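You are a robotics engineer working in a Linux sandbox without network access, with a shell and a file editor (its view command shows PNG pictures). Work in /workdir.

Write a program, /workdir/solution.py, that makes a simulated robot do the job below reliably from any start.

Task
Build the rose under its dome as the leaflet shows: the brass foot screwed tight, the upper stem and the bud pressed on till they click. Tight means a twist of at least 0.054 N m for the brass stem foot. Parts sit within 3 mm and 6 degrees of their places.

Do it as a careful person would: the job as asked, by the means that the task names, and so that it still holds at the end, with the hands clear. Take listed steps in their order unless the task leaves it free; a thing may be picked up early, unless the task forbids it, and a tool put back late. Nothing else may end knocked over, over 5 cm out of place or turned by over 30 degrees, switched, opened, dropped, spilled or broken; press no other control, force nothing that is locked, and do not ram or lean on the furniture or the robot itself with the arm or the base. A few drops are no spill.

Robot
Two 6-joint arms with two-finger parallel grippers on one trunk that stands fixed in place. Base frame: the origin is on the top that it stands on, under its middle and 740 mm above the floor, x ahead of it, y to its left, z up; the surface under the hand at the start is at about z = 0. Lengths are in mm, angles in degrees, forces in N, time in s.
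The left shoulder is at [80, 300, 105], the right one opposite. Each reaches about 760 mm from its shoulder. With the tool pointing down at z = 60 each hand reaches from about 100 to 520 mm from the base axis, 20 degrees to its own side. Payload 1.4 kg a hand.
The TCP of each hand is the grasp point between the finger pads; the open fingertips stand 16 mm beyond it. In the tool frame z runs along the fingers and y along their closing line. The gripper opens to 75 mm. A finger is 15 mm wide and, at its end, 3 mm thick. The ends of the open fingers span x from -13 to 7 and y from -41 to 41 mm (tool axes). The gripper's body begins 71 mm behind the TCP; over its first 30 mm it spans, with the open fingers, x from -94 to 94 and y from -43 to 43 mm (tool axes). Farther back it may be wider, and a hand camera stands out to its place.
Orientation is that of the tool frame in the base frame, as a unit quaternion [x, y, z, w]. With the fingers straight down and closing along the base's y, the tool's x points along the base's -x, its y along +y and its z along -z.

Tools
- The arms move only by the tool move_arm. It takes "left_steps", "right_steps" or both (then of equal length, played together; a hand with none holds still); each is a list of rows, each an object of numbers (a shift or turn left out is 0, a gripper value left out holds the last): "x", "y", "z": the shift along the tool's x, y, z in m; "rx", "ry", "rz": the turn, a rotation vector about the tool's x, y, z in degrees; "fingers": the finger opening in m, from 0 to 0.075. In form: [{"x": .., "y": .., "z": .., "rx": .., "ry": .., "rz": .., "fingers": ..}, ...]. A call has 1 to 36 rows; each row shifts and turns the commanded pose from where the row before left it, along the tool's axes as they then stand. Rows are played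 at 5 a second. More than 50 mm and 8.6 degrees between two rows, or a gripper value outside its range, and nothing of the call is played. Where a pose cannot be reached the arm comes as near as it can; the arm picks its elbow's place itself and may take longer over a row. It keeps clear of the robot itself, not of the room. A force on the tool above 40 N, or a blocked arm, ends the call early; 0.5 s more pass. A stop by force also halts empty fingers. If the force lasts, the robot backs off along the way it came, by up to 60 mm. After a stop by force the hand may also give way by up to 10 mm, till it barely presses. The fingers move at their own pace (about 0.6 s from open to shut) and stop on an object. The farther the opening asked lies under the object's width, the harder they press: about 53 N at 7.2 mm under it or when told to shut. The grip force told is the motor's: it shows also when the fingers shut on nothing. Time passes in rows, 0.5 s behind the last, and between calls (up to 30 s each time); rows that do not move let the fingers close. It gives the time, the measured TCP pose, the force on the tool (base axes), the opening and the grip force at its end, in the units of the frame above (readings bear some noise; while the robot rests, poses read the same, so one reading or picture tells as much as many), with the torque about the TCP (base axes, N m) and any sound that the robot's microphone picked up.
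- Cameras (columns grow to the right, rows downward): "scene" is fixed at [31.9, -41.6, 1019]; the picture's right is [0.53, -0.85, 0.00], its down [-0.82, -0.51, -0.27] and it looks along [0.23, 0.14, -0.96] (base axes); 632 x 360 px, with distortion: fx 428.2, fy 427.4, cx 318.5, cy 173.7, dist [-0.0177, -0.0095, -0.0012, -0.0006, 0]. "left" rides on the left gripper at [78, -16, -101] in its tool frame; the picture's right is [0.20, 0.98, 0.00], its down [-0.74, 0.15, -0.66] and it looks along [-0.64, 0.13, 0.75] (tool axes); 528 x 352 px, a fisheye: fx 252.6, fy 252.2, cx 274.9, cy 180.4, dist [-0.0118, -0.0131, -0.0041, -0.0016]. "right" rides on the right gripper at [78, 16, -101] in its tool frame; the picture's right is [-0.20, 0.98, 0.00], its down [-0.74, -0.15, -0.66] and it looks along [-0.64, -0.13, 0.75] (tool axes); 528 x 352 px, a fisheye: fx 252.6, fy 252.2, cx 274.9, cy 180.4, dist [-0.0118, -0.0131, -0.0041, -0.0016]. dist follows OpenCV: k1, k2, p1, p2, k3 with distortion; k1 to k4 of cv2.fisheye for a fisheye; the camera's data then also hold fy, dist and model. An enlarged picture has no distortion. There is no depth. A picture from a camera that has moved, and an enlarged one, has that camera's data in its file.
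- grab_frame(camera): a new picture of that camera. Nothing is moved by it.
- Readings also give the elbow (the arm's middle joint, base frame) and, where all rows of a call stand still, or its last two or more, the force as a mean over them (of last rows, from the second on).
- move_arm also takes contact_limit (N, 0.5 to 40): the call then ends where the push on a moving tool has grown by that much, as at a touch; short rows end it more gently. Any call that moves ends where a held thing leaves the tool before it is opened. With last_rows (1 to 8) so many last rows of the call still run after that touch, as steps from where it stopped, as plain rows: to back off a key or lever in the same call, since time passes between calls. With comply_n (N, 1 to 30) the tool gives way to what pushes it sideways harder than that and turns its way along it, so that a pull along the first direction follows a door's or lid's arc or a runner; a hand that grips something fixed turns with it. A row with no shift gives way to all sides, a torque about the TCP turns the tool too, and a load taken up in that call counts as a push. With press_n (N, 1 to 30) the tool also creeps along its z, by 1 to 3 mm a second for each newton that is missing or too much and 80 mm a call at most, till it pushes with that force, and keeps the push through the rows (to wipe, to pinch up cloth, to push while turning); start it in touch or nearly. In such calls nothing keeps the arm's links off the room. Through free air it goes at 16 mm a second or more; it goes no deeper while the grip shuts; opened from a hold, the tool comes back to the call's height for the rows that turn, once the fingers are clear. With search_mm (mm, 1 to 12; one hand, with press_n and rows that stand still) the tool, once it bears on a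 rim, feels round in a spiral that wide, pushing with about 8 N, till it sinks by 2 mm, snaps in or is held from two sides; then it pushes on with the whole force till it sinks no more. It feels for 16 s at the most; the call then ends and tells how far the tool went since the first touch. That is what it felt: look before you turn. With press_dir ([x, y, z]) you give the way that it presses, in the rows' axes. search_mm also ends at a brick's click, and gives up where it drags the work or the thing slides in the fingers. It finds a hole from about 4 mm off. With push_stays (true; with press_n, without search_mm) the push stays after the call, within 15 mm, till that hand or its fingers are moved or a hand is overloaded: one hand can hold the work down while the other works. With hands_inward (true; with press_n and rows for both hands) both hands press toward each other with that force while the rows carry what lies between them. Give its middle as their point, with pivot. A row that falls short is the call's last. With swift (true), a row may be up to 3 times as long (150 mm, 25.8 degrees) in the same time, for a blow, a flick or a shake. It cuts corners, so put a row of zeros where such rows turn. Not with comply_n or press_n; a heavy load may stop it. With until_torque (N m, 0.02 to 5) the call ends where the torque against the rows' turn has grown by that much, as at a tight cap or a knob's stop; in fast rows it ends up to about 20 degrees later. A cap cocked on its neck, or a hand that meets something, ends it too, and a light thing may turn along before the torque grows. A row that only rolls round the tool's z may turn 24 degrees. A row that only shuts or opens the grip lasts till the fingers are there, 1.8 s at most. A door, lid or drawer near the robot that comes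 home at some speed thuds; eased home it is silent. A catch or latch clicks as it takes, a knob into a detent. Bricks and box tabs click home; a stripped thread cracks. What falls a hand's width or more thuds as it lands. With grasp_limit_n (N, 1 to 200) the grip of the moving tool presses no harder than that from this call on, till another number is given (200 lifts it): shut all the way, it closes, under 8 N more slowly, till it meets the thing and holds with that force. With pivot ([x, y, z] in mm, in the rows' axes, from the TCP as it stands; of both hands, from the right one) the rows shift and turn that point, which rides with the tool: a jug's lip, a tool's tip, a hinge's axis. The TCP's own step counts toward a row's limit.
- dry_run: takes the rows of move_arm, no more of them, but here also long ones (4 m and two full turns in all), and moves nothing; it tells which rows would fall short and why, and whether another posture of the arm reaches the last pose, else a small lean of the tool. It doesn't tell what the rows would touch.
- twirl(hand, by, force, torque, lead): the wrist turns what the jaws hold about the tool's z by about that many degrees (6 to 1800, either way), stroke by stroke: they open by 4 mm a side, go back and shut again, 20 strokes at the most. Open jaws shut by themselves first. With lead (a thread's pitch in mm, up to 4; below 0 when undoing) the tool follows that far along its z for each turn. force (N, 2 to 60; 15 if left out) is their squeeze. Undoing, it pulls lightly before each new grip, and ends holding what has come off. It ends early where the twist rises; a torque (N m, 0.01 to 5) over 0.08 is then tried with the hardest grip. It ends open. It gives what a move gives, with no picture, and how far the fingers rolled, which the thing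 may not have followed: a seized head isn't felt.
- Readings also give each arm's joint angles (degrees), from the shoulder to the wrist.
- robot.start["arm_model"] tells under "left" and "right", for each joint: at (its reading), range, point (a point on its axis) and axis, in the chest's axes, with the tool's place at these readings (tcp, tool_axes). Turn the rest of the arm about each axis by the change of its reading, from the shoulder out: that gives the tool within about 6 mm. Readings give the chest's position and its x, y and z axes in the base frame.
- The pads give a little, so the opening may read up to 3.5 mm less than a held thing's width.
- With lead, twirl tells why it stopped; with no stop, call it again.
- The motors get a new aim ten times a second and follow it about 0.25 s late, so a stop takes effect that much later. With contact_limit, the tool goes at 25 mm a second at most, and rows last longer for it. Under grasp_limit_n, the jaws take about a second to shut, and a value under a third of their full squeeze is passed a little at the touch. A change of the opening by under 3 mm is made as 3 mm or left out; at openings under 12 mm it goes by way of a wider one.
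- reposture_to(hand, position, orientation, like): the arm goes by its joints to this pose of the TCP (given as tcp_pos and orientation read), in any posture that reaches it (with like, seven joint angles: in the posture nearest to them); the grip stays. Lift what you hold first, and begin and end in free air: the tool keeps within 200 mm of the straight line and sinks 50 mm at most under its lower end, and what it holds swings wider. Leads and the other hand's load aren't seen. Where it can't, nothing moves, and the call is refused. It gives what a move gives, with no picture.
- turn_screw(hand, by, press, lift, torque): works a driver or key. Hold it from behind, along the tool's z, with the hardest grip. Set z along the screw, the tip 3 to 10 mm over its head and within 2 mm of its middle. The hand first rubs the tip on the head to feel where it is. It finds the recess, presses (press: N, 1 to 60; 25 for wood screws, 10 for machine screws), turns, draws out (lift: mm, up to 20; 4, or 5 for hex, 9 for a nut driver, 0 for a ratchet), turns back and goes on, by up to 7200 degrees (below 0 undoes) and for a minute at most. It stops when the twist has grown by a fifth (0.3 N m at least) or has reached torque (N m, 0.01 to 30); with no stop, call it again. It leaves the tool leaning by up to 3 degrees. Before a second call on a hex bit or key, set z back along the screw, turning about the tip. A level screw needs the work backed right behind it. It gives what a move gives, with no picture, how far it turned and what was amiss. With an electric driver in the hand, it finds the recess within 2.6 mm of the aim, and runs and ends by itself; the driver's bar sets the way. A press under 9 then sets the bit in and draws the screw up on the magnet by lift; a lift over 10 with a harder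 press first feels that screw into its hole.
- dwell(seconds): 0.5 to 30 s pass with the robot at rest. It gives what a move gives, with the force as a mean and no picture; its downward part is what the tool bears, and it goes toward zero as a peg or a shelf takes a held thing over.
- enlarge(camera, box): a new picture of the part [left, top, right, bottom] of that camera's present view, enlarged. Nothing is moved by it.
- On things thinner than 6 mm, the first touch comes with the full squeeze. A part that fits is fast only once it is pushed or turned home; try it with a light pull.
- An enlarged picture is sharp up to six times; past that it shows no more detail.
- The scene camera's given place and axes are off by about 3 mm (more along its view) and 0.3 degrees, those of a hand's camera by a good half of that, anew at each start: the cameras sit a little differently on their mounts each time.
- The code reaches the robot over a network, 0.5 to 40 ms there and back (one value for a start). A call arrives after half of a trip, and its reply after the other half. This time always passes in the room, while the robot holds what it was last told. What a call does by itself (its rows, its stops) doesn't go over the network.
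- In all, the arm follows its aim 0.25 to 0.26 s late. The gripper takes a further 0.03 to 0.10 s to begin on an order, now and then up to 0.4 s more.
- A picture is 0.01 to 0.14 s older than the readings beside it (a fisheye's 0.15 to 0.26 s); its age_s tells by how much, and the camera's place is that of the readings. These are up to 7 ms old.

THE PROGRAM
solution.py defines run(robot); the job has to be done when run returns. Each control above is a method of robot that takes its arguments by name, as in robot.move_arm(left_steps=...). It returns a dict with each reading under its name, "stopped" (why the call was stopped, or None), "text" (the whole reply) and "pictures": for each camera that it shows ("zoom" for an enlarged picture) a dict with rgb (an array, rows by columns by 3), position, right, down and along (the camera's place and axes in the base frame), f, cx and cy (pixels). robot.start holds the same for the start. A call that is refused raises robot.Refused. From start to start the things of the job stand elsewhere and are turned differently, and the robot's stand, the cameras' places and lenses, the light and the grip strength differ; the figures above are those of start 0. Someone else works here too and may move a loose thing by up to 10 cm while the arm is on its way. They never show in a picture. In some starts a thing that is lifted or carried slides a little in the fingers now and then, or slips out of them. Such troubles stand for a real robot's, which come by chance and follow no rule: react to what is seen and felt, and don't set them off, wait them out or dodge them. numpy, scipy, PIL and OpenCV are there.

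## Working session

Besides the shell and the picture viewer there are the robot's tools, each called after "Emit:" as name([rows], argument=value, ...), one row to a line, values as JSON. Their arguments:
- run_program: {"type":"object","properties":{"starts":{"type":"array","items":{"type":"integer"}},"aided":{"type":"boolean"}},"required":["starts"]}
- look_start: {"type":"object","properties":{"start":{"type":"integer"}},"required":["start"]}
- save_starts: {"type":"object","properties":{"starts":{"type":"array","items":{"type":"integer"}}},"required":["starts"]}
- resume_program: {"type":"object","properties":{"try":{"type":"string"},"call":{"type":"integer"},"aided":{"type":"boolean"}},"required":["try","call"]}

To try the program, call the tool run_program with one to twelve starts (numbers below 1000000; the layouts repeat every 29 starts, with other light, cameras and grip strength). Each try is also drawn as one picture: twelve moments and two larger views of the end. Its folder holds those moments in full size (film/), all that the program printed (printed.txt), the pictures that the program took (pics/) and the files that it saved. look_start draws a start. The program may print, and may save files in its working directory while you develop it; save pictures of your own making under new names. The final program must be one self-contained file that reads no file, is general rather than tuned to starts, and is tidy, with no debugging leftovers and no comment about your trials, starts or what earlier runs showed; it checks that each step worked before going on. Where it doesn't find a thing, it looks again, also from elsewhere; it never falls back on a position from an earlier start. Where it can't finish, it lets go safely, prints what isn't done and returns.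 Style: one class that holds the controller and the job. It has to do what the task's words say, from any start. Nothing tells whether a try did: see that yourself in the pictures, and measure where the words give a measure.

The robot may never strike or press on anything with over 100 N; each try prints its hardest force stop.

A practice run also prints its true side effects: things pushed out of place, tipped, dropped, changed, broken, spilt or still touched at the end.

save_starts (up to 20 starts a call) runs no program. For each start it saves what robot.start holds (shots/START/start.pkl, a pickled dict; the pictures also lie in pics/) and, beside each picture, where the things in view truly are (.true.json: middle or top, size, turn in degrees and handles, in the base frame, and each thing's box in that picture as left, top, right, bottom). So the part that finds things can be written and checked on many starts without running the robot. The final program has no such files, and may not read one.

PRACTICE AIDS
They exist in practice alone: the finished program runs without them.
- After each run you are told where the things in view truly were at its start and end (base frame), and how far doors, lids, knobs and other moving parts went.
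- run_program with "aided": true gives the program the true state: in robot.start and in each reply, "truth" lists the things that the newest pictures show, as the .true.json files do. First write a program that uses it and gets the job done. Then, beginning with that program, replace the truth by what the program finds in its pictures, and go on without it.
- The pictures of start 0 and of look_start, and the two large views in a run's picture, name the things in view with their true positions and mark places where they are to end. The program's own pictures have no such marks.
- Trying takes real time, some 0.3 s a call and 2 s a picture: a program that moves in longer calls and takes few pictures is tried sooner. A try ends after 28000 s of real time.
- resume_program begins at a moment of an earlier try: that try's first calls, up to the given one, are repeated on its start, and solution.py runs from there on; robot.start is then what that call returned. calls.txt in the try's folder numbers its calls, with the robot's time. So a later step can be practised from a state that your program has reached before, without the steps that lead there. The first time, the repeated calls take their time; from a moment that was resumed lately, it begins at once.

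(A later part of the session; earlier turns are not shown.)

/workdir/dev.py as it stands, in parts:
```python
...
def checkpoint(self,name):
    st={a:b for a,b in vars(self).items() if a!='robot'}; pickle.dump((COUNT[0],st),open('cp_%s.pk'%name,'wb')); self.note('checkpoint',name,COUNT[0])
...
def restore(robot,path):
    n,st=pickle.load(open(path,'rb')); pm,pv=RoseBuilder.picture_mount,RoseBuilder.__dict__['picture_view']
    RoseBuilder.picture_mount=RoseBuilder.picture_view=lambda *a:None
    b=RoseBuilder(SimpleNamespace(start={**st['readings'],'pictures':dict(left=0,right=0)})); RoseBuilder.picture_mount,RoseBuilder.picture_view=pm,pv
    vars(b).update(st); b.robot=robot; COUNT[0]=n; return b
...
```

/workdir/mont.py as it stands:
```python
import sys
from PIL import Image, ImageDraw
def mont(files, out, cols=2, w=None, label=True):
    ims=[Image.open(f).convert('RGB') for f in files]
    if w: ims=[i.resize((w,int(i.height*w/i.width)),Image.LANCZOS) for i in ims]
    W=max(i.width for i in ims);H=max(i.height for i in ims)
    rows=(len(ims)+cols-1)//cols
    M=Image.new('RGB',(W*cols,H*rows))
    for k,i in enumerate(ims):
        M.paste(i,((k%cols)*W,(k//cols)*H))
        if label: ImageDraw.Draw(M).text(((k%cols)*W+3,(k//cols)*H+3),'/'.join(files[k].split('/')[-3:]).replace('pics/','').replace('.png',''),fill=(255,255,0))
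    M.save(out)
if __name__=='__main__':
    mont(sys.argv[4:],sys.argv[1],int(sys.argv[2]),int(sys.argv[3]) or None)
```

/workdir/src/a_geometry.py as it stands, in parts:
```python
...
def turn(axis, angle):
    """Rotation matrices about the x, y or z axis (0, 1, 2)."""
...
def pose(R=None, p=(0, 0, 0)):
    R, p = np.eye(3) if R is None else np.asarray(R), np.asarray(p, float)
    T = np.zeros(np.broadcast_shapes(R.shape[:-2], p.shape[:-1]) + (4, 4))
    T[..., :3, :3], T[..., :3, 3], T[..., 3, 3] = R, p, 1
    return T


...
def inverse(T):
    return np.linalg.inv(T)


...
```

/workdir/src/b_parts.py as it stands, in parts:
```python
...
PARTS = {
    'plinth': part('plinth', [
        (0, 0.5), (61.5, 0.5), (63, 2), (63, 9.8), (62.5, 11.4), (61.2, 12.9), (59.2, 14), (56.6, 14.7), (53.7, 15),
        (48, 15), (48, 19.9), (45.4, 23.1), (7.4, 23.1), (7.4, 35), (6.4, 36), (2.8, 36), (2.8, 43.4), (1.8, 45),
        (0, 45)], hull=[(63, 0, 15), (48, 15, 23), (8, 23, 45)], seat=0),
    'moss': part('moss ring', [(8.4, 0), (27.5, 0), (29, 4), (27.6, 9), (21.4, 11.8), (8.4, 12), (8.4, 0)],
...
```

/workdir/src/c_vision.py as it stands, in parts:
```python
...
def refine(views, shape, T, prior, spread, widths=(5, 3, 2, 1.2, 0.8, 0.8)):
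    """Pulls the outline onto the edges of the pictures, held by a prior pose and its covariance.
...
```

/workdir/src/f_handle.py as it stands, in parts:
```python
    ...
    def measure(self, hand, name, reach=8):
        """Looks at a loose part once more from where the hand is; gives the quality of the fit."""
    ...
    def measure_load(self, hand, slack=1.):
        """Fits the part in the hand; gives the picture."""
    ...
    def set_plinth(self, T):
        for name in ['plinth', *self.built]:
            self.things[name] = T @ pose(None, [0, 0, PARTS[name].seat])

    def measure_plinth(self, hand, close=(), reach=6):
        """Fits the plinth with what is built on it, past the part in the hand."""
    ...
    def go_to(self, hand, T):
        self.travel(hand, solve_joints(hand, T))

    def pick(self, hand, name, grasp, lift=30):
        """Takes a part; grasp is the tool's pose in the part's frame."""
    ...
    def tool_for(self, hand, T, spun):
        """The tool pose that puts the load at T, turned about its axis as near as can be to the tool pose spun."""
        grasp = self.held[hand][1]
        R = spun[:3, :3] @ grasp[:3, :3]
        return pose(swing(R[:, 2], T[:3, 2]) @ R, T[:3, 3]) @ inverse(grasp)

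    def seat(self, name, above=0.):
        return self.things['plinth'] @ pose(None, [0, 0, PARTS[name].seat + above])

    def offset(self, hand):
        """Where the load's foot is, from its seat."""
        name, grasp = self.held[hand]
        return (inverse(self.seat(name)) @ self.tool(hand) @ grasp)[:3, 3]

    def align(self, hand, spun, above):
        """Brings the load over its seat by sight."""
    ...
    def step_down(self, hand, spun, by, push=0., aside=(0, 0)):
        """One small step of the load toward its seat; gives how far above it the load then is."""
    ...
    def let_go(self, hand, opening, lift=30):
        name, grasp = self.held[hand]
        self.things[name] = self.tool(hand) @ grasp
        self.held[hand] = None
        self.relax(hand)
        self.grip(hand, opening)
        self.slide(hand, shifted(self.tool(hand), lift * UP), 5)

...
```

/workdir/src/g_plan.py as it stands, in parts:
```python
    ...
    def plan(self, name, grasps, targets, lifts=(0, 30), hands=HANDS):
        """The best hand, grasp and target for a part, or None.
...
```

```bash
cd /workdir; cat src/f_handle.py src/g_plan.py
```

```text
    # ---- Measuring parts ----

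    def mask_part(self, view, name, T):
        for radius, bottom, top in PARTS[name].hull:
            ring = (radius + 1) * turn(2, np.arange(16) * 22.5)[:, :, 0]
            cover(view, apply(T, np.r_[ring + bottom * UP, ring + top * UP]))

    def close_up(self, hand, name, T, reach):
        shape = PARTS[name]
        return self.take(hand, apply(T, [0, 0, shape.middle]), np.hypot(shape.radius, shape.middle) + reach)

    def measure(self, hand, name, reach=8):
        """Looks at a loose part once more from where the hand is; gives the quality of the fit."""
        T = self.things[name]
        view = self.close_up(hand, name, T, reach + 4)
        fit = locate(view, PARTS[name], [T], covariance(reach, 1.5, 1.5, 4), reach)
        self.show(view, [(PARTS[name], fit.pose)], '%s %.2f' % (name, fit.quality))  # dev
        self.note('measure', name, fit.quality, fit.pose[:3, 3], fit.pose[:3, 2], 'shift', fit.pose[:3, 3] - T[:3, 3])  # dev
        self.things[name] = fit.pose
        if 20 < tilt_of(fit.pose) < 160:
            self.things[name] = pose(turn(2, heading_of(fit.pose[:3, 2])) @ turn(1, tilt_of(fit.pose)), fit.pose[:3, 3])
        return fit.quality

    def measure_load(self, hand, slack=1.):
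        """Fits the part in the hand; gives the picture."""
        name, grasp = self.held[hand]
        tool = self.tool(hand)
        view = self.close_up(hand, name, tool @ grasp, 14)
        tool = self.tool(hand)
        A = np.kron(np.eye(2), tool[:3, :3]) * [3, 1, 3, 1.5, 6, 1.5] * slack
        fit = locate(view, PARTS[name], [tool @ grasp], A @ A.T, 5 * slack)
        self.show(view, [(PARTS[name], fit.pose)], 'held %s %.2f' % (name, fit.quality))  # dev
        self.held[hand] = name, inverse(tool) @ fit.pose
        self.note('load', name, fit.quality, self.held[hand][1][:3, 3], self.held[hand][1][:3, 2], 'shift', self.held[hand][1][:3, 3] - grasp[:3, 3])  # dev
        return view

    def set_plinth(self, T):
        for name in ['plinth', *self.built]:
            self.things[name] = T @ pose(None, [0, 0, PARTS[name].seat])

    def measure_plinth(self, hand, close=(), reach=6):
        """Fits the plinth with what is built on it, past the part in the hand."""
        shape, T = assembly(self.built), self.things['plinth']
        views = [self.take(hand, apply(T, [0, 0, 25]), 72 + reach), *close]
        if self.held[hand]:
            for view in views:
                self.mask_part(view, self.held[hand][0], self.tool(hand) @ self.held[hand][1])
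        level, spread = pose(None, T[:3, 3]), covariance(reach, 3, 0.4)
        fit = locate(views[0], shape, [level], spread, reach)
        fit = refine(views, shape, fit.pose, shifted(level, fit.pose[:3, 3] - T[:3, 3]), spread, (4, 2.5, 1.5, 1))
        for view in views: self.show(view, [(shape, fit.pose)], 'base %.2f' % fit.quality)  # dev
        self.note('base', fit.quality, fit.pose[:3, 3], fit.pose[:3, 2], 'shift', fit.pose[:3, 3] - T[:3, 3])  # dev
        self.set_plinth(fit.pose)
        return fit.quality

    # ---- Taking and placing ----

    def rate(self, hand, poses, lifts, **options):
        """How roomy each tool pose is, on its way up as well; below zero it can't be taken."""
        score = np.full(len(poses), 99.)
        for lift in lifts:
            live = np.flatnonzero(score > 0)
            q, gap = self.room(hand, shifted(poses[live], lift * UP), guided=True, both=False, **options)
            spare = np.minimum(gap - 4, 2.5 * (self.joint_margin(hand, q) - 3.5))
            spare = np.minimum(spare, 30 - 0.1 * np.nan_to_num(abs(q[:, 4:] - [90, 0]).sum(1)))
            score[live] = np.minimum(score[live], spare)
        return np.minimum(score, 30)

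    def go_to(self, hand, T):
        self.travel(hand, solve_joints(hand, T))

    def pick(self, hand, name, grasp, lift=30):
        """Takes a part; grasp is the tool's pose in the part's frame."""
        _, _, width, opening, force = PARTS[name].grip
        self.grip(hand, opening)
        self.go_to(hand, shifted(self.things[name] @ grasp, lift * UP))
        self.measure(hand, name)
        self.slide(hand, shifted(self.things[name] @ grasp, 10 * UP), 5)
        self.measure(hand, name, 3)
        self.settle(hand, shifted(self.things[name] @ grasp, 4 * UP), weights=(1.2, 1.2, 0.5, 0.5, 0.5, 0.15))
        self.settle(hand, self.things[name] @ grasp, weights=(1.2, 1.2, 1.4, 0.5, 0.5, 0.15))
        found = self.grip(hand, 0, force)
        self.note('gripped', name, found, self.readings[hand + '_gripper_force'], 'miss', self.tool(hand)[:3, 3] - (self.things[name] @ grasp)[:3, 3], level=0)  # dev
        self.held[hand] = name, inverse(self.tool(hand)) @ self.things.pop(name)
        self.slide(hand, shifted(self.tool(hand), lift * UP), 5)
        self.measure_load(hand)

    def tool_for(self, hand, T, spun):
        """The tool pose that puts the load at T, turned about its axis as near as can be to the tool pose spun."""
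        grasp = self.held[hand][1]
        R = spun[:3, :3] @ grasp[:3, :3]
        return pose(swing(R[:, 2], T[:3, 2]) @ R, T[:3, 3]) @ inverse(grasp)

    def seat(self, name, above=0.):
        return self.things['plinth'] @ pose(None, [0, 0, PARTS[name].seat + above])

    def offset(self, hand):
        """Where the load's foot is, from its seat."""
        name, grasp = self.held[hand]
        return (inverse(self.seat(name)) @ self.tool(hand) @ grasp)[:3, 3]

    def align(self, hand, spun, above):
        """Brings the load over its seat by sight."""
        name = self.held[hand][0]
        for _ in range(4):
            self.measure_plinth(hand, [self.measure_load(hand, 0.5)])
            goal, point = self.tool_for(hand, self.seat(name, above), spun), self.held[hand][1][:3, 3]
            self.note('offset', name, self.offset(hand), angle_between((self.tool(hand) @ self.held[hand][1])[:3, 2], UP), level=0)  # dev
            if self.trim(hand, goal, point, (1.5, 1.5, 0.4, 0.6, 0.6, 0.1))[0] < 1:
                return
            self.settle(hand, goal, point, (2, 2, 0.5, 0.7, 0.7, 0.1))

    def step_down(self, hand, spun, by, push=0., aside=(0, 0)):
        """One small step of the load toward its seat; gives how far above it the load then is."""
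        name, grasp = self.held[hand]
        goal = self.tool_for(hand, shifted(self.seat(name, self.offset(hand)[2] - by), [*aside, 0]), spun)
        q = self.trim(hand, goal, grasp[:3, 3], (2, 2, 1.2, 0.7, 0.7, 0.1))[1]
        text = self.follow(hand, np.linspace(self.joints(hand), q, 4)[1:], learn=False, push=push)
        self.note('  down', name, 'push', push, self.offset(hand), 'ft', self.readings[hand + '_ft_force'], 'w', self.opening(hand), level=0)  # dev
        return self.offset(hand)[2]

    def let_go(self, hand, opening, lift=30):
        name, grasp = self.held[hand]
        self.things[name] = self.tool(hand) @ grasp
        self.held[hand] = None
        self.relax(hand)
        self.grip(hand, opening)
        self.slide(hand, shifted(self.tool(hand), lift * UP), 5)

    def put_down(self, hand, T, lift=25):
        """Sets the load down at T and lets go."""
        name = self.held[hand][0]
        spun = T @ inverse(self.held[hand][1])
        self.go_to(hand, shifted(spun, lift * UP))
        self.measure_load(hand)
        goal = self.tool_for(hand, T, spun)
        self.slide(hand, shifted(goal, 7 * UP), 4)
        self.settle(hand, shifted(goal, 4 * UP), weights=(0.4, 0.4, 0.5, 0.7, 0.7, 0.1))
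        self.slide(hand, shifted(goal, -2.5 * UP), 1.5, learn=False)
        self.note('down', name, self.tool(hand)[:3, 3] - goal[:3, 3], self.readings[hand + '_ft_force'], level=0)  # dev
        self.let_go(hand, PARTS[name].grip[3], lift)

    def free_spots(self, name, room):
        """Places on the board with so much room round them, the roomiest first."""
        x, y = grid(np.arange(-100, 101, 25), np.arange(-275, 276, 25))
        spots = apply(self.board, np.c_[x, y, np.full(len(x), BOARD_TOP)])
        gaps = np.min([norm(spots[:, :2] - apply(T, [0, 0, PARTS[other].middle])[:2])
                       - np.hypot(PARTS[other].radius, 15) for other, T in self.things.items() if other != name], 0)
        return spots[[k for k in np.argsort(-gaps) if gaps[k] > room]]

    # ---- Screwing ----

    def circle(self, hand, start, end, height, tilt, push=0., sink=0., stride=4.):
        """Swings the tool about the foot's axis from one spin to another."""
        count = 4 + int(abs(end - start) / stride)
        t = eased(count)
        poses = self.seat('foot') @ pose(None, (height - sink * t)[:, None] * UP) @ grasp_pose('foot', tilt, start + (end - start) * t)
        self.follow(hand, solve_joints(hand, poses), learn=not self.held[hand], push=push)
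        return poses[-1]

    # ---- Planning ----

    def plan(self, name, grasps, targets, lifts=(0, 30), hands=HANDS):
        """The best hand, grasp and target for a part, or None.

        grasps are (tilt, spins, penalty); targets are poses of the part and their penalties."""
        options = dict(opening=PARTS[name].grip[3], load=None, ignore=[name])
        best, (poses, penalties) = None, targets
        for hand in hands:
            for tilt, spins, penalty in grasps:
                if best and AMPLE - penalty - penalties.min() < best.score:
                    continue
                G = grasp_pose(name, tilt, np.array(spins, float))
                picks = self.rate(hand, self.things[name] @ G, (0, 30), **options)
                g = picks.argmax()
                if picks[g] > 0:
                    places = self.rate(hand, poses @ G[g], lifts, **options)
                    total = np.minimum(np.minimum(places, picks[g]), AMPLE) + 0.05 * (places + picks[g] - 60)
                    total = np.where(places > 0, total - penalties - penalty, -999)
                    k = total.argmax()
                    if places[k] > 0 and (not best or total[k] > best.score):
                        best = SimpleNamespace(score=total[k], hand=hand, grasp=G[g], target=poses[k],
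                                               tool=poses[k] @ G[g])
                        best.info = 'tilt %d pick %.1f place %.1f pen %.1f' % (tilt, picks[g], places[k], penalties[k])  # dev
        self.note('plan', name, best and (best.hand, round(best.score, 1), best.info, best.target[:3, 3], best.target[:3, 2]), level=0)  # dev
        return best

    def plan_standing(self, name):
        """Takes a lying part aslant and stands it up, leaning as little as can be."""
        spots = self.free_spots(name, 45)[:30]
        k, yaw, lean = grid(range(len(spots)), np.arange(0, 360, 30), (0, 4, 8, 12, 16))
        grasps = [(tilt, [180 * (tilt < 0)], 0) for tilt in (-38, -42, -46, -50, -54, 46, 50, 54, 58, 62)]
        return self.plan(name, grasps, (resting(name, spots[k.astype(int)], yaw, lean), 0.04 * lean ** 2))

    def plan_turning(self, name):
        """Lays a lying part down where it is easy to take aslant."""
        spots, tilt = self.free_spots(name, 70)[:30], PARTS[name].lying
        k, yaw = grid(range(len(spots)), np.arange(0, 360, 15))
        poses = resting(name, spots[k.astype(int)], yaw, np.full(len(k), tilt))
        options = dict(opening=PARTS[name].grip[3], load=None, ignore=[name])
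        aslant = [[self.rate(hand, poses @ pose(turn(0, slip)) @ grasp_pose(name, 44 - tilt, 180), (0, 30), **options)
                   for slip in (0,)] for hand in HANDS]
        worth = np.min(aslant, 1).max(0)
        grasps = [(sign * (tilt + lean), [180 * (sign < 0)], 0.1 * abs(lean))
                  for lean in (0, -12, 12, -24, 24) for sign in (1, -1)]
        return self.plan(name, grasps, (poses[worth > 3], np.maximum(10 - worth[worth > 3], 0)))

    def move_part(self, name, plan):
        self.pick(plan.hand, name, plan.grasp)
        self.put_down(plan.hand, plan.target)

    def plan_mounting(self, name, hands=HANDS):
        """Takes an upright part from above and brings it to its seat."""
        shape, spins = PARTS[name], np.arange(0, 360, 10)
        grasps = [(tilt, spins, 0.3 * abs(tilt - shape.tilts[0])) for tilt in shape.tilts]
        targets = self.seat(name) @ pose(turn(2, spins)), np.zeros(len(spins))
        return self.plan(name, grasps, targets, (0, shape.entry + 14), hands)
```

```bash
cd /workdir; cat dev.py build.py lab.py off.py; for f in x1 x5 x6 x7 x8; do echo "## $f"; cat $f.py; done; grep -n "TEXT" runs/024_start9/dev.log | tail -8 | cut -c1-900
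```

```text
# ======== development only ========
import pickle, time, sys, traceback, os
np.set_printoptions(precision=2, suppress=True, linewidth=220)
NAMES = {'round plinth':'plinth','moss ring':'moss','brass stem foot':'foot','leaf trio':'leaf','upper stem':'stem','petal cup':'cup','inner bud':'bud','clear dome':'dome'}
LOG = open('dev.log','w'); COUNT=[0,0]; CALLS=[]
def note(self,*a,level=1):
    s='%3d %5.0f '%(COUNT[0],self.readings.get('clock',0))+' '.join('%.2f'%x if isinstance(x,(float,np.floating)) else str(x) for x in a)
    LOG.write((' ' if level>1 else '')+s+'\n'); LOG.flush()
    if level<1: print(s)
def show(self,view,items=(),label=''):
    im=np.clip(view.image**2*np.where(view.free>0.99,1,.6)[...,None],0,255); im=np.clip(im*min(3,150/np.percentile(im,70)),0,255).astype(np.uint8).copy()
    for shape,T in items:
        try: _,uv,_,rim=outline(view,shape,T,3)
        except Exception: continue
        for (u,v),r in zip(uv,rim):
            if abs(u)<1e4 and abs(v)<1e4: cv2.circle(im,(int(round(u)),int(round(v))),0,(0,255,255) if r else (255,0,255),-1)
    cv2.putText(im,label,(4,im.shape[0]-8),0,.55,(255,255,0),1); COUNT[1]+=1
    cv2.imwrite('v%04d_%03d_%s.jpg'%(COUNT[0],COUNT[1],label.split(' ')[0]),im[...,::-1],[1,88])
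RoseBuilder.note=note; RoseBuilder.show=show
_call=RoseBuilder.call
def call(self,tool,**k):
    COUNT[0]+=1; r=_call(self,tool,**k)
    if 'truth' in r or 'truth' in self.readings:
        self.truth={**getattr(self,'truth',{}),**{NAMES.get(t['name'],t['name']):t for t in r.get('truth',[])}}
    extra=[l for l in r['text'].split('\n') if l and not l.startswith(('clock','left_','right_','chest','truth','left joints','right joints')) and 'times; it has' not in l]
    if extra and tool not in('grab_frame','enlarge'): self.note('TEXT',tool,' | '.join(extra)[:400])
    return r
RoseBuilder.call=call
_take=RoseBuilder.take
def take(self,*a,**k):
    v=_take(self,*a,**k); v.call=COUNT[0]; v.tool=self.tool(v.hand); v.opening=self.opening(v.hand)
    pickle.dump(dict({a:b for a,b in vars(v).items() if a not in('image','free','edges')},things=dict(self.things),held=dict(self.held),built=list(self.built),board=self.board,truth=getattr(self,'truth',None),errors=self.errors[v.hand]),open('view%04d.pk'%COUNT[0],'wb'))
    return v
RoseBuilder.take=take
def checkpoint(self,name):
    st={a:b for a,b in vars(self).items() if a!='robot'}; pickle.dump((COUNT[0],st),open('cp_%s.pk'%name,'wb')); self.note('checkpoint',name,COUNT[0])
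RoseBuilder.checkpoint=checkpoint
def restore(robot,path):
    n,st=pickle.load(open(path,'rb')); pm,pv=RoseBuilder.picture_mount,RoseBuilder.__dict__['picture_view']
    RoseBuilder.picture_mount=RoseBuilder.picture_view=lambda *a:None
    b=RoseBuilder(SimpleNamespace(start={**st['readings'],'pictures':dict(left=0,right=0)})); RoseBuilder.picture_mount,RoseBuilder.picture_view=pm,pv
    vars(b).update(st); b.robot=robot; COUNT[0]=n; return b
def true_things(self):
    out={}
    for n,t in self.truth.items():
        c=np.array(t['centre'],float)
        if n in PARTS: out[n]=pose(None,[c[0],c[1],round(t['foot_top_z'][0]/9)*9.]) if t['tilt']<45 else None
        if n=='rose dome board': self.board=pose(turn(2,t['yaw']+90),[c[0],c[1],0])
        if n=='rose dome leaflet': self.leaflet=leaflet_pose(c[0]-96,c[1],t['yaw']+90)
    return out
RoseBuilder.true_things=true_things
MOVES=[]
_follow=RoseBuilder.follow
def follow(self,hand,path,*a,**k):
    dirs=self.lead(hand,path)[1]; q0=self.links(hand); r=_follow(self,hand,path,*a,**k)
    J=jacobian(hand,self.read[hand]); tq=J[:3].T@np.array(self.readings[hand+'_ft_force'])*.057296+J[3:].T@np.array(self.readings[hand+'_moment'])
    MOVES.append(dict(hand=hand,call=COUNT[0],goal=self.as_read(hand,np.array(path[-1])),q0=q0,links=self.links(hand),read=self.read[hand],aim=self.aim[hand],dirs=dirs,tq=tq,n=len(path),bias=self.biased[hand],drag=self.drag[hand],kw=k,held=self.held[hand] and self.held[hand][0]))
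    pickle.dump(MOVES,open('moves.pk','wb')); return r
RoseBuilder.follow=follow
import glob,sys,re
def source(final=False):
    s=''.join(open(f).read() for f in sorted(glob.glob('/workdir/src/*.py')))
    return '\n'.join(l for l in s.split('\n') if not l.endswith('# dev')) if final else s+open('/workdir/dev.py').read()
if __name__=='__main__':
    a=sys.argv[1] if len(sys.argv)>1 else ''
    s=source(a=='final')
    if a.endswith('.py'): s+='\n'+open(a).read()
    compile(s,'solution.py','exec'); open('/workdir/solution.py','w').write(s); print(len(s.split('\n')),'lines')
# offline helpers: the program's source plus loaders for saved views
import sys,os,json,glob,builtins
sys.path.insert(0,'/workdir'); import build
_src=build.source().replace("open('dev.log','w')","open('/workdir/tmp/dev.log','w')"); exec(compile(_src,'solution','exec'))
from PIL import Image
def rundir(n,s=None): return sorted(glob.glob('/workdir/runs/%03d_start%s'%(n,'*' if s is None else s)))[0]
def views(d,kind=None):
    out=[]; pics=[(f,json.load(open(f))) for f in sorted(glob.glob(d+'/pics/*.json')) if 'true' not in f and not os.path.basename(f).startswith('000')]
    for f in sorted(glob.glob(d+'/view*.pk')):
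        v=pickle.load(open(f,'rb'))
        while pics:
            pf,c=pics.pop(0)
            if abs(c['f']-v['f'])<1e-6 and abs(c['cx']-v['centre'][0])<1e-6: break
        if kind and (v['dist'] is None)!=(kind=='zoom'): continue
        c['rgb']=np.array(Image.open(pf.replace('.json','.png')).convert('RGB')); w=RoseBuilder.picture_view(c,v['pose']); vars(w).update(v); w.rgb=c['rgb']; w.file=pf
        mask_fingers(w,w.tool,w.opening); out.append(w)
    return out
def overlay(view,items=(),sc=1,gain=True):
    im=view.image**2 if not hasattr(view,'rgb') else view.rgb.astype(float); im=np.clip(im*(min(3,150/np.percentile(im,70)) if gain else 1),0,255).astype(np.uint8); im=cv2.resize(im,None,fx=sc,fy=sc,interpolation=cv2.INTER_CUBIC)
    for shape,T in items:
        _,uv,_,rim=outline(view,shape,T,3/sc**.5)
        for (u,v),r in zip((uv+.5)*sc-.5,rim):
            if abs(u)<1e4 and abs(v)<1e4: cv2.circle(im,(int(round(u)),int(round(v))),0,(0,255,255) if r else (255,0,255),-1)
    return im
def tile(ims,cols,w,out='/workdir/tmp/m1.png',labels=None):
    ims=[cv2.resize(i,(w,int(w*i.shape[0]/i.shape[1])),interpolation=cv2.INTER_AREA) for i in ims]; ims=[np.dstack([i]*3) if i.ndim==2 else i for i in ims]; H=max(i.shape[0] for i in ims); M=np.zeros((H*-(-len(ims)//cols),w*cols,3),np.uint8)
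    for k,i in enumerate(ims):
        i=i.astype(np.uint8).copy()
        if labels: cv2.putText(i,str(labels[k]),(3,14),0,.5,(255,255,0),1)
        M[k//cols*H:k//cols*H+i.shape[0],k%cols*w:(k%cols+1)*w]=i
    Image.fromarray(M).save(out)
def tagged(n,name):
    d=rundir(n); tags=pickle.load(open(d+'/tags.pk','rb')); return [v for v in views(d,'zoom') if tags.get(v.call)==name]
def triangulate(vs,px):
    A=np.zeros((3,3));b=np.zeros(3)
    for v,p in zip(vs,px):
        if p is None: continue
        d=v.pose[:3,:3]@unit(np.r_[(np.array(p)-v.centre)/v.f,1]); P=np.eye(3)-np.outer(d,d); A+=P; b+=P@v.pose[:3,3]
    return np.linalg.solve(A,b)
def rectify(v,T,R,h0,h1,sc=10,top=None,step=5):
    e=apply(inverse(T),v.pose[:3,3]); side=unit(np.cross([0,0,1],e))
    r,h=np.meshgrid(np.arange(-R,R,1/sc),np.arange(h1,h0,-1/sc))
    P=r[...,None]*side+h[...,None]*UP if top is None else np.dstack([r,h,0*r+top])
    im=sample(overlay(v),project(v,P@T[:3,:3].T+T[:3,3])).copy(); g=im.copy()
    for x in range(-int(R)//step*step,int(R)+1,step): cv2.line(g,(int((x+R)*sc),0),(int((x+R)*sc),9999),(255,255,255),1); cv2.putText(im,str(x),(int((x+R)*sc),30),0,.4,(255,255,0),1)
    for y in range(int(h0)//step*step,int(h1)+1,step): cv2.line(g,(0,int((h1-y)*sc)),(9999,int((h1-y)*sc)),(255,255,255),1); cv2.putText(im,str(y),(0,int((h1-y)*sc)),0,.4,(255,255,0),1)
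    return cv2.addWeighted(im,.75,g,.25,0)
def joint(vs,Ts,mk,par,free,widths=(4,3,2,1.5,1,1,.8),spread=None):
    """per-view poses (prior: the given ones) + shape parameters"""
    par=dict(par); Ts=list(Ts); P=[T.copy() for T in Ts]; n=len(vs); p0=dict(par)
    for w in widths:
        sh=part('',mk(par)); H=np.zeros((6*n+len(free),)*2); g=np.zeros(len(H)); qs=[]
        for i,v in enumerate(vs):
            T=Ts[i]; mid=apply(T,[0,0,sh.middle]); pts,px,ac,rim=outline(v,sh,T,2); s=visible(v,px); pts,px,ac=pts[s],px[s],ac[s]
            sl=np.stack([((project(v,pts+.01*e)-px)*ac).sum(1)/.01 for e in np.eye(3)],1); J=np.zeros((len(px),len(H))); J[:,6*i:6*i+6]=np.c_[sl,np.radians(np.cross(pts-mid,sl))]
            loc=apply(inverse(T),pts); rh=np.c_[np.hypot(loc[:,0],loc[:,1]),loc[:,2]]; pr=sh.profile; d=np.diff(pr,axis=0)
            t=np.clip(((rh[:,None]-pr[:-1])*d).sum(-1)/((d*d).sum(-1)+1e-9),0,1); k=norm(pr[:-1]+t[...,None]*d-rh[:,None]).argmin(1); t=t[np.arange(len(k)),k][:,None]
            for j,f in enumerate(free):
                dp=(np.array(mk({**par,f:par[f]+.01}),float)-pr)/.01; m=dp[k]*(1-t)+dp[k+1]*t
                J[:,6*n+j]=((np.c_[unit(loc[:,:2])*m[:,:1],m[:,1]]@T[:3,:3].T)*sl).sum(1)
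            off,st=edges_near(v.image,px,ac,int(2.5*w+2)); m=st*np.exp(-.5*(off/w)**2); tot=m.sum(1); wt=tot/(tot+.15)*np.minimum(tot,1)/(1.5*max(w,1))**2
            H+=J.T@(J*wt[:,None]); g+=J.T@(wt*(m*off).sum(1)/(tot+1e-9)); F=inverse(covariance(1,1,.5) if spread is None else spread); qs.append(m.max(1).mean())
            H[6*i:6*i+6,6*i:6*i+6]+=F*4; g[6*i:6*i+6]+=4*F@np.r_[apply(P[i],[0,0,sh.middle])-mid,rotvec(P[i][:3,:3]@T[:3,:3].T)]
        for j,f in enumerate(free): H[6*n+j,6*n+j]+=1; g[6*n+j]+=p0[f]-par[f]
        x=np.linalg.solve(H,g); c=np.array([0,0,sh.middle])
        for i in range(n):
            R=rotation(x[6*i+3:6*i+6])@Ts[i][:3,:3]; Ts[i]=pose(R,apply(Ts[i],c)+x[6*i:6*i+3]-R@c)
        for j,f in enumerate(free): par[f]+=x[6*n+j]
        M=axis_pose(np.mean([T[:3,2] for T in Ts],0),np.mean([T[:3,3] for T in Ts],0)); P=[pose(swing(T[:3,2],M[:3,2])@T[:3,:3],M[:3,3]) for T in Ts]
    print('q',np.array(qs),' '.join('%s=%.2f'%(f,par[f]) for f in free)); print('mean',M[:3,3],M[:3,2],'scatter',np.std([T[:3,3] for T in Ts],0))
    return Ts,par
# run an experiment's planning offline (no robot)
import sys; exec(open('/workdir/lab.py').read()); exec(open(sys.argv[1]).read()); t=time.time(); run(None); print('time',time.time()-t)
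## x1
def run(robot):
    b=RoseBuilder(robot); b.spot=0; b.truth={NAMES.get(t['name'],t['name']):t for t in robot.start['truth']}
    try:
        for h in HANDS: b.retract(h)
        for h in HANDS:
            b.things['plinth']=b.find_plinth(h); b.calibrate()
            b.study_plinth(h,4,(260,380))
            b.lookout(h,0); b.take(h)
        b.note(b.things['plinth'][:3,3], b.truth['plinth']['centre'],level=0)
        tt=b.true_things(); tt.pop('plinth')
        for n,T in tt.items():
            b.things[n]=T if T is not None else pose(None,np.array(b.truth[n]['centre'])-[0,0,28])
        b.explored=True
        for h in HANDS:
            b.study_plinth(h,5,(160,230)); b.lookout(h,0)
        b.note(b.things['plinth'][:3,3], b.truth['plinth']['centre'],level=0)
        b.checkpoint('cal')
    except Exception: traceback.print_exc(file=sys.stdout)
## x5
SPINS=np.arange(-180,180,7.5)
def best(b,h,name,T,tilt,lifts,spins=SPINS,**o):
    G=grasp_pose(name,tilt,spins); s=b.rate(h,T@G,lifts,opening=PARTS[name].grip[3],load=None,**o)
    q=solve_joints(h,T@G); k=np.nanargmax(s-.03*abs(q[:,5])); print(name,h,'spin',spins[k],'score',s[k],q[k]); return G[k]
def run(robot):
    b=restore(robot,'/workdir/runs/013_start9/cp_cal.pk'); h='left'
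    try:
        n='moss'; G=best(b,h,n,b.things[n],0,(0,30),ignore=[n]); b.pick(h,n,G)
        S=b.seat(n)@best(b,h,n,b.seat(n),0,(0,40)); b.go_to(h,b.tool_for(h,b.seat(n,36),S)); b.align(h,S,28)
        for k in range(14):
            if b.step_down(h,S,3)<1: break
        b.let_go(h,70); b.built.append(n); b.measure_plinth(h); b.lookout(h,0,30); b.checkpoint('moss')
    except Exception: traceback.print_exc(file=sys.stdout)
## x6
def upright_frame(T): return pose(turn(2,heading_of(T[:3,2]))@turn(1,tilt_of(T)),T[:3,3])
def run(robot):
    b=restore(robot,'/workdir/runs/020_start9/cp_moss.pk'); n='foot'
    try:
        Tf,Ts=pickle.load(open('/workdir/tmp/lying.pk','rb')); b.things['foot']=upright_frame(Tf); b.things['stem']=upright_frame(Ts)
        p=b.plan_standing(n) 
        p=b.plan_turning(n)
        if robot: b.move_part(n,p); b.measure(p.hand,n); b.checkpoint('turned')
        else: b.things[n]=p.target
        p=b.plan_standing(n)
        if robot: b.move_part(n,p); b.things[n]=pose(None,p.target[:3,3]*[1,1,0]+9*UP); b.measure(p.hand,n); b.checkpoint('stood')
    except Exception: traceback.print_exc(file=sys.stdout)
## x7
def run(robot):
    b=restore(robot,'/workdir/runs/021_start9/cp_stood.pk'); n='foot'
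    try:
        b.things[n]=pose(None,b.things[n][:3,3])
        p=b.plan_mounting(n); h=p.hand
        b.pick(h,n,p.grasp); b.go_to(h,b.tool_for(h,b.seat(n,24),p.tool)); b.align(h,p.tool,14); b.checkpoint('over')
        last=99
        for k in range(9):
            z=b.step_down(h,p.tool,2)
        b.measure_plinth(h,[b.measure_load(h,.5)]); print(b.offset(h),b.joints(h)); b.checkpoint('onstud')
    except Exception: traceback.print_exc(file=sys.stdout)
## x8
def tr(b,*ns): return ' '.join('%s %s yaw %s tilt %s'%(n,b.truth[n]['centre'],b.truth[n]['yaw'],b.truth[n]['tilt']) for n in ns)
def run(robot):
    b=restore(robot,'/workdir/runs/022_start9/cp_onstud.pk'); n='foot'; h='left'
    try:
        spins=np.arange(-180,180,10.); s=b.rate(h,b.seat(n,2)@grasp_pose(n,0,spins),(0,),opening=30,load=None,ignore=[n,'moss','plinth']); print(spins[s>8])
        now=heading_of(-b.tool(h)[:3,0]); print('now',now); lo,hi=spins[s>8].min(),spins[s>8].max(); z=4.
        for k in range(13):
            T=b.circle(h,now,lo,z,0,push=3,sink=(now-lo)/360)
            lag=b.aim[h]-b.links(h)-b.biased[h]
            b.note('stroke',now-lo,'miss',b.tool(h)[:3,3]-T[:3,3],'lag',lag,'M',b.readings[h+'_moment'],'F',b.readings[h+'_ft_force'],level=0)
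            G=b.held[h][1]; b.things[n]=b.tool(h)@G; b.held[h]=None; b.relax(h); b.grip(h,30)
            b.circle(h,lo,hi,z,0,stride=7); now=hi
            b.measure_plinth(h); b.things[n]=b.seat(n,z); b.measure(h,n,3); z=(inverse(b.seat(n))@b.things[n])[2,3]
            b.note('   z',(inverse(b.seat(n))@b.things[n])[:3,3],tr(b,'foot','plinth'),level=0)
            b.settle(h,b.seat(n,z)@grasp_pose(n,0,hi)); w=b.grip(h,0,12); b.held[h]=n,inverse(b.tool(h))@b.things.pop(n)
            b.checkpoint('s%d'%k)
    except Exception: traceback.print_exc(file=sys.stdout)
36:321   834 TEXT move_arm stopped in row 9 (left hand): the held thing left the tool; the commanded pose is now the measured one
```

View /workdir/start0/pics/000_scene.png

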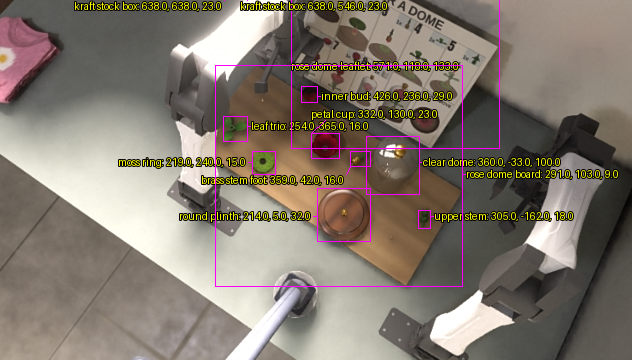

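```bash
cd /workdir; cat runs/024_start9/dev.log | cut -c1-260; ls runs; ls runs/005_start0/pics/*zoom.png | wc -l; python mont.py tmp/m1.png 4 400 $(ls runs/005_start0/pics/*zoom.png | head -16)
```

```text
243   573 stroke 160.51 miss [ 1.76 -0.35  0.71] lag [-0.72 -0.98  0.62 -0.78 -0.26 -1.1 ] M [0.05, -0.05, 0.05] F [2.8, -3.3, 3.4]
248   588 base 0.64 [311.64  52.56   9.18] [0.   0.01 1.  ] shift [ 1.03 -0.47  0.34]
249   588 measure foot 0.60 [311.97  53.12  49.01] [0. 0. 1.] shift [ 0.14  0.26 -0.17]
249   588    z [0.15 0.26 3.83] foot [310.0, 50.0, 77.0] yaw -49.0 tilt 0 plinth [310.0, 50.0, 32.0] yaw -90.0 tilt 0
252   595 checkpoint s0 252
254   610 stroke 230.00 miss [ 1.11 -0.44 -0.29] lag [-0.62 -0.45 -0.11  0.   -0.73 -1.15] M [0.09, -0.06, 0.04] F [1.2, -2.4, 2.9]
259   626 base 0.64 [311.48  52.27   8.98] [0.   0.01 1.  ] shift [-0.16 -0.29 -0.2 ]
260   626 measure foot 0.59 [311.71  52.54  48.59] [0. 0. 1.] shift [ 0.03 -0.01 -0.22]
260   626    z [ 0.04 -0.01  3.61] foot [310.0, 50.0, 76.0] yaw 88.0 tilt 0 plinth [310.0, 50.0, 32.0] yaw -90.0 tilt 0
265   638 checkpoint s1 265
267   653 stroke 230.00 miss [ 0.44 -0.61 -0.28] lag [-0.66 -0.39 -0.13 -0.16 -0.54 -1.06] M [0.02, -0.04, 0.07] F [2.0, -2.3, 2.5]
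272   668 base 0.63 [311.29  52.06   9.22] [0.01 0.01 1.  ] shift [-0.19 -0.21  0.24]
273   668 measure foot 0.60 [311.61  52.5   47.9 ] [0. 0. 1.] shift [ 0.12  0.1  -0.92]
273   668    z [0.13 0.11 2.69] foot [310.0, 49.0, 75.0] yaw -138.0 tilt 0 plinth [310.0, 49.0, 32.0] yaw -90.0 tilt 0
277   678 checkpoint s2 277
279   693 stroke 230.00 miss [ 0.54 -0.87  0.02] lag [-0.73 -0.48  0.11 -0.41 -0.57 -1.16] M [0.09, 0.13, 0.07] F [4.6, -4.8, 3.2]
284   708 base 0.63 [311.45  51.95   9.48] [0.   0.01 1.  ] shift [ 0.16 -0.1   0.27]
285   708 measure foot 0.60 [311.68  52.27  47.69] [0. 0. 1.] shift [ 0.11 -0.01 -0.48]
285   708    z [ 0.11 -0.    2.21] foot [310.0, 49.0, 75.0] yaw -2.0 tilt 0 plinth [310.0, 49.0, 32.0] yaw -90.0 tilt 0
287   713 checkpoint s3 287
289   728 stroke 230.00 miss [ 1.61 -0.29  0.12] lag [-0.83 -0.53  0.19 -0.49  0.11 -1.34] M [0.05, 0.02, 0.02] F [1.9, -4.0, 2.3]
294   744 base 0.63 [311.45  51.98   8.93] [0.   0.01 1.  ] shift [ 0.    0.03 -0.55]
295   744 measure foot 0.62 [311.92  52.13  46.61] [0.   0.01 1.  ] shift [ 0.33 -0.15 -0.53]
295   744    z [ 0.33 -0.14  1.68] foot [310.0, 49.0, 74.0] yaw 133.0 tilt 0 plinth [310.0, 49.0, 32.0] yaw -90.0 tilt 0
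298   751 checkpoint s4 298
300   766 stroke 230.00 miss [ 1.33 -0.18  0.26] lag [-0.92 -0.16 -0.27 -0.14  0.05 -1.21] M [0.01, 0.04, 0.02] F [2.0, -2.0, 1.8]
305   781 base 0.63 [311.9   52.03   9.17] [0.   0.01 1.  ] shift [0.45 0.05 0.24]
306   781 measure foot 0.61 [312.05  52.36  46.21] [0. 0. 1.] shift [-0.01  0.02 -0.63]
306   781    z [-0.01  0.03  1.05] foot [310.0, 49.0, 74.0] yaw -94.0 tilt 0 plinth [310.0, 49.0, 32.0] yaw -90.0 tilt 0
308   786 checkpoint s5 308
310   801 stroke 230.00 miss [ 0.27 -0.5  -0.26] lag [-0.97 -0.19 -0.29 -0.1   0.34 -2.14] M [-0.02, -0.1, 0.19] F [2.8, -4.6, 2.2]
315   816 base 0.64 [312.    51.86   9.16] [0.   0.01 1.  ] shift [ 0.1  -0.17 -0.01]
316   816 measure foot 0.61 [312.2   52.39  45.4 ] [0. 0. 1.] shift [ 0.07  0.23 -0.81]
316   816    z [0.08 0.23 0.25] foot [311.0, 49.0, 73.0] yaw 101.0 tilt 0 plinth [311.0, 49.0, 32.0] yaw -91.0 tilt 0
319   823 checkpoint s6 319
321   834 TEXT move_arm stopped in row 9 (left hand): the held thing left the tool; the commanded pose is now the measured one
321   834 STOP stopped in row 9 (left hand): the held thing left the tool; the commanded pose is now the measured one clock: 834.2
left_tcp_pos: [301.4, 41.0, 60.7]
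left_orientation: [0.816, 0.576, -0.048, 0.013]
left_ft_force: [0.0, -0.4, 0.7]
left_moment: [-0.03, -0.03, -0.01]
left_grip_width: 0.3
left_gripper_force: 0.1
left_joint angles: [50.4, 23.0, 0.0, 90.8, 65.2, 84.3, -59.1]
left_elbow: [138.1, 204.9, 348.
002_start0
003_start0
004_start0
005_start0
006_start0
007_start4
008_start4
008_start9
009_start0
010_start0
011_start0
012_start0
013_start0
013_start9
014_start9
015_start9
016_start9
017_start9
018_start9
019_start9
020_start9
021_start9
022_start9
023_start9
024_start9
19
```

View /workdir/tmp/m1.png

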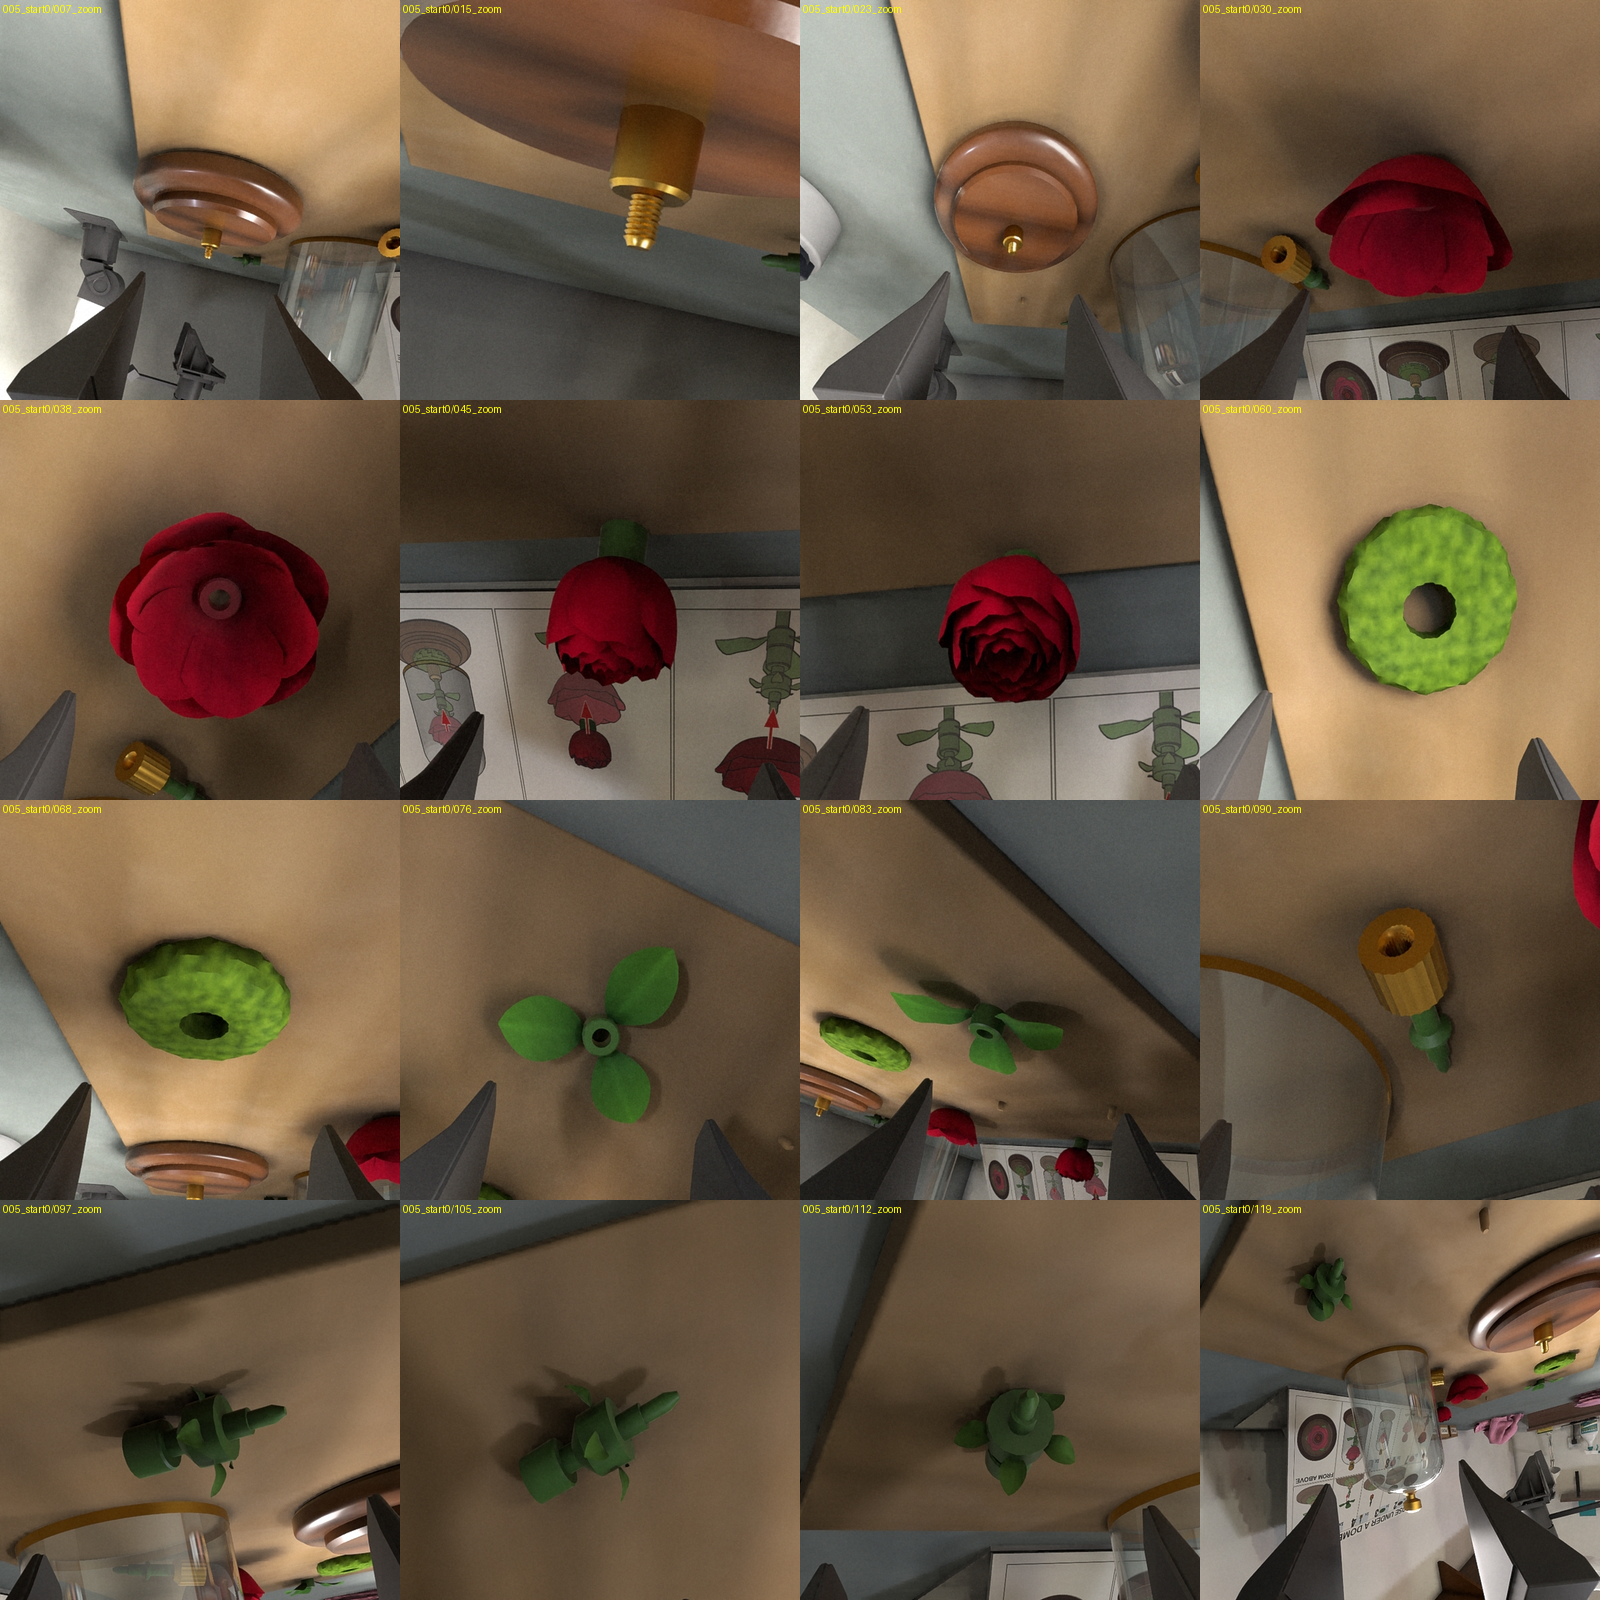

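```bash
cd /workdir
cat >> dev.py <<'E'
def tr(b,*ns): return ' '.join('%s %s z%s yaw %s tilt %s;'%(n,b.truth[n]['centre'],b.truth[n]['foot_top_z'],b.truth[n]['yaw'],b.truth[n]['tilt']) for n in ns)
E
cat > x9.py <<'E'
def run(robot):
    b=restore(robot,'/workdir/runs/024_start9/cp_s6.pk'); n='foot'; h='left'
    try:
        if robot: b.let_go(h,30,60)
        else: b.held[h]=None
        b.built.append(n); b.set_plinth(b.things['plinth'])
        n='leaf'; b.things[n]=pose(turn(2,76),[249,300,9])
        spins=np.arange(0,360,10); grasps=[(t,90+60*np.arange(6),.3*t) for t in PARTS[n].tilts]
        p=b.plan(n,grasps,(b.seat(n)@pose(turn(2,spins)),np.zeros(len(spins))),(0,34)); h=p.hand
        if not robot: return
        b.pick(h,n,p.grasp); b.go_to(h,b.tool_for(h,b.seat(n,34),p.tool)); b.align(h,p.tool,25); b.checkpoint('leafover')
        z=b.offset(h)[2]; st=0
        for k in range(22):
            a=np.radians(137.5*st); aside=(st>1)*min(.3*st,1.2)*np.array([np.cos(a),np.sin(a)])
            last,z=z,b.step_down(h,p.tool,min(2.5,z+1),push=min(st,2),aside=aside)
            if z<.8: break
            st=0 if last-z>.7 else st+1
        b.measure_plinth(h,[b.measure_load(h,.5)]); print(b.offset(h),tr(b,n,'plinth'))
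        b.let_go(h,24,30); b.measure(h,n,3); print((inverse(b.seat(n))@b.things[n])[:3,3],tr(b,n,'plinth')); b.built.append(n); b.checkpoint('leaf')
    except Exception: traceback.print_exc(file=sys.stdout)
E
python off.py x9.py; python build.py x9.py
```

```text
319   823 plan leaf ('left', np.float64(11.3), 'tilt 6 pick 25.5 place 16.9 pen 0.0', array([312.25,  52.45,  81.36]), array([0.  , 0.01, 1.  ]))
time 0.04833102226257324
1316 lines
```

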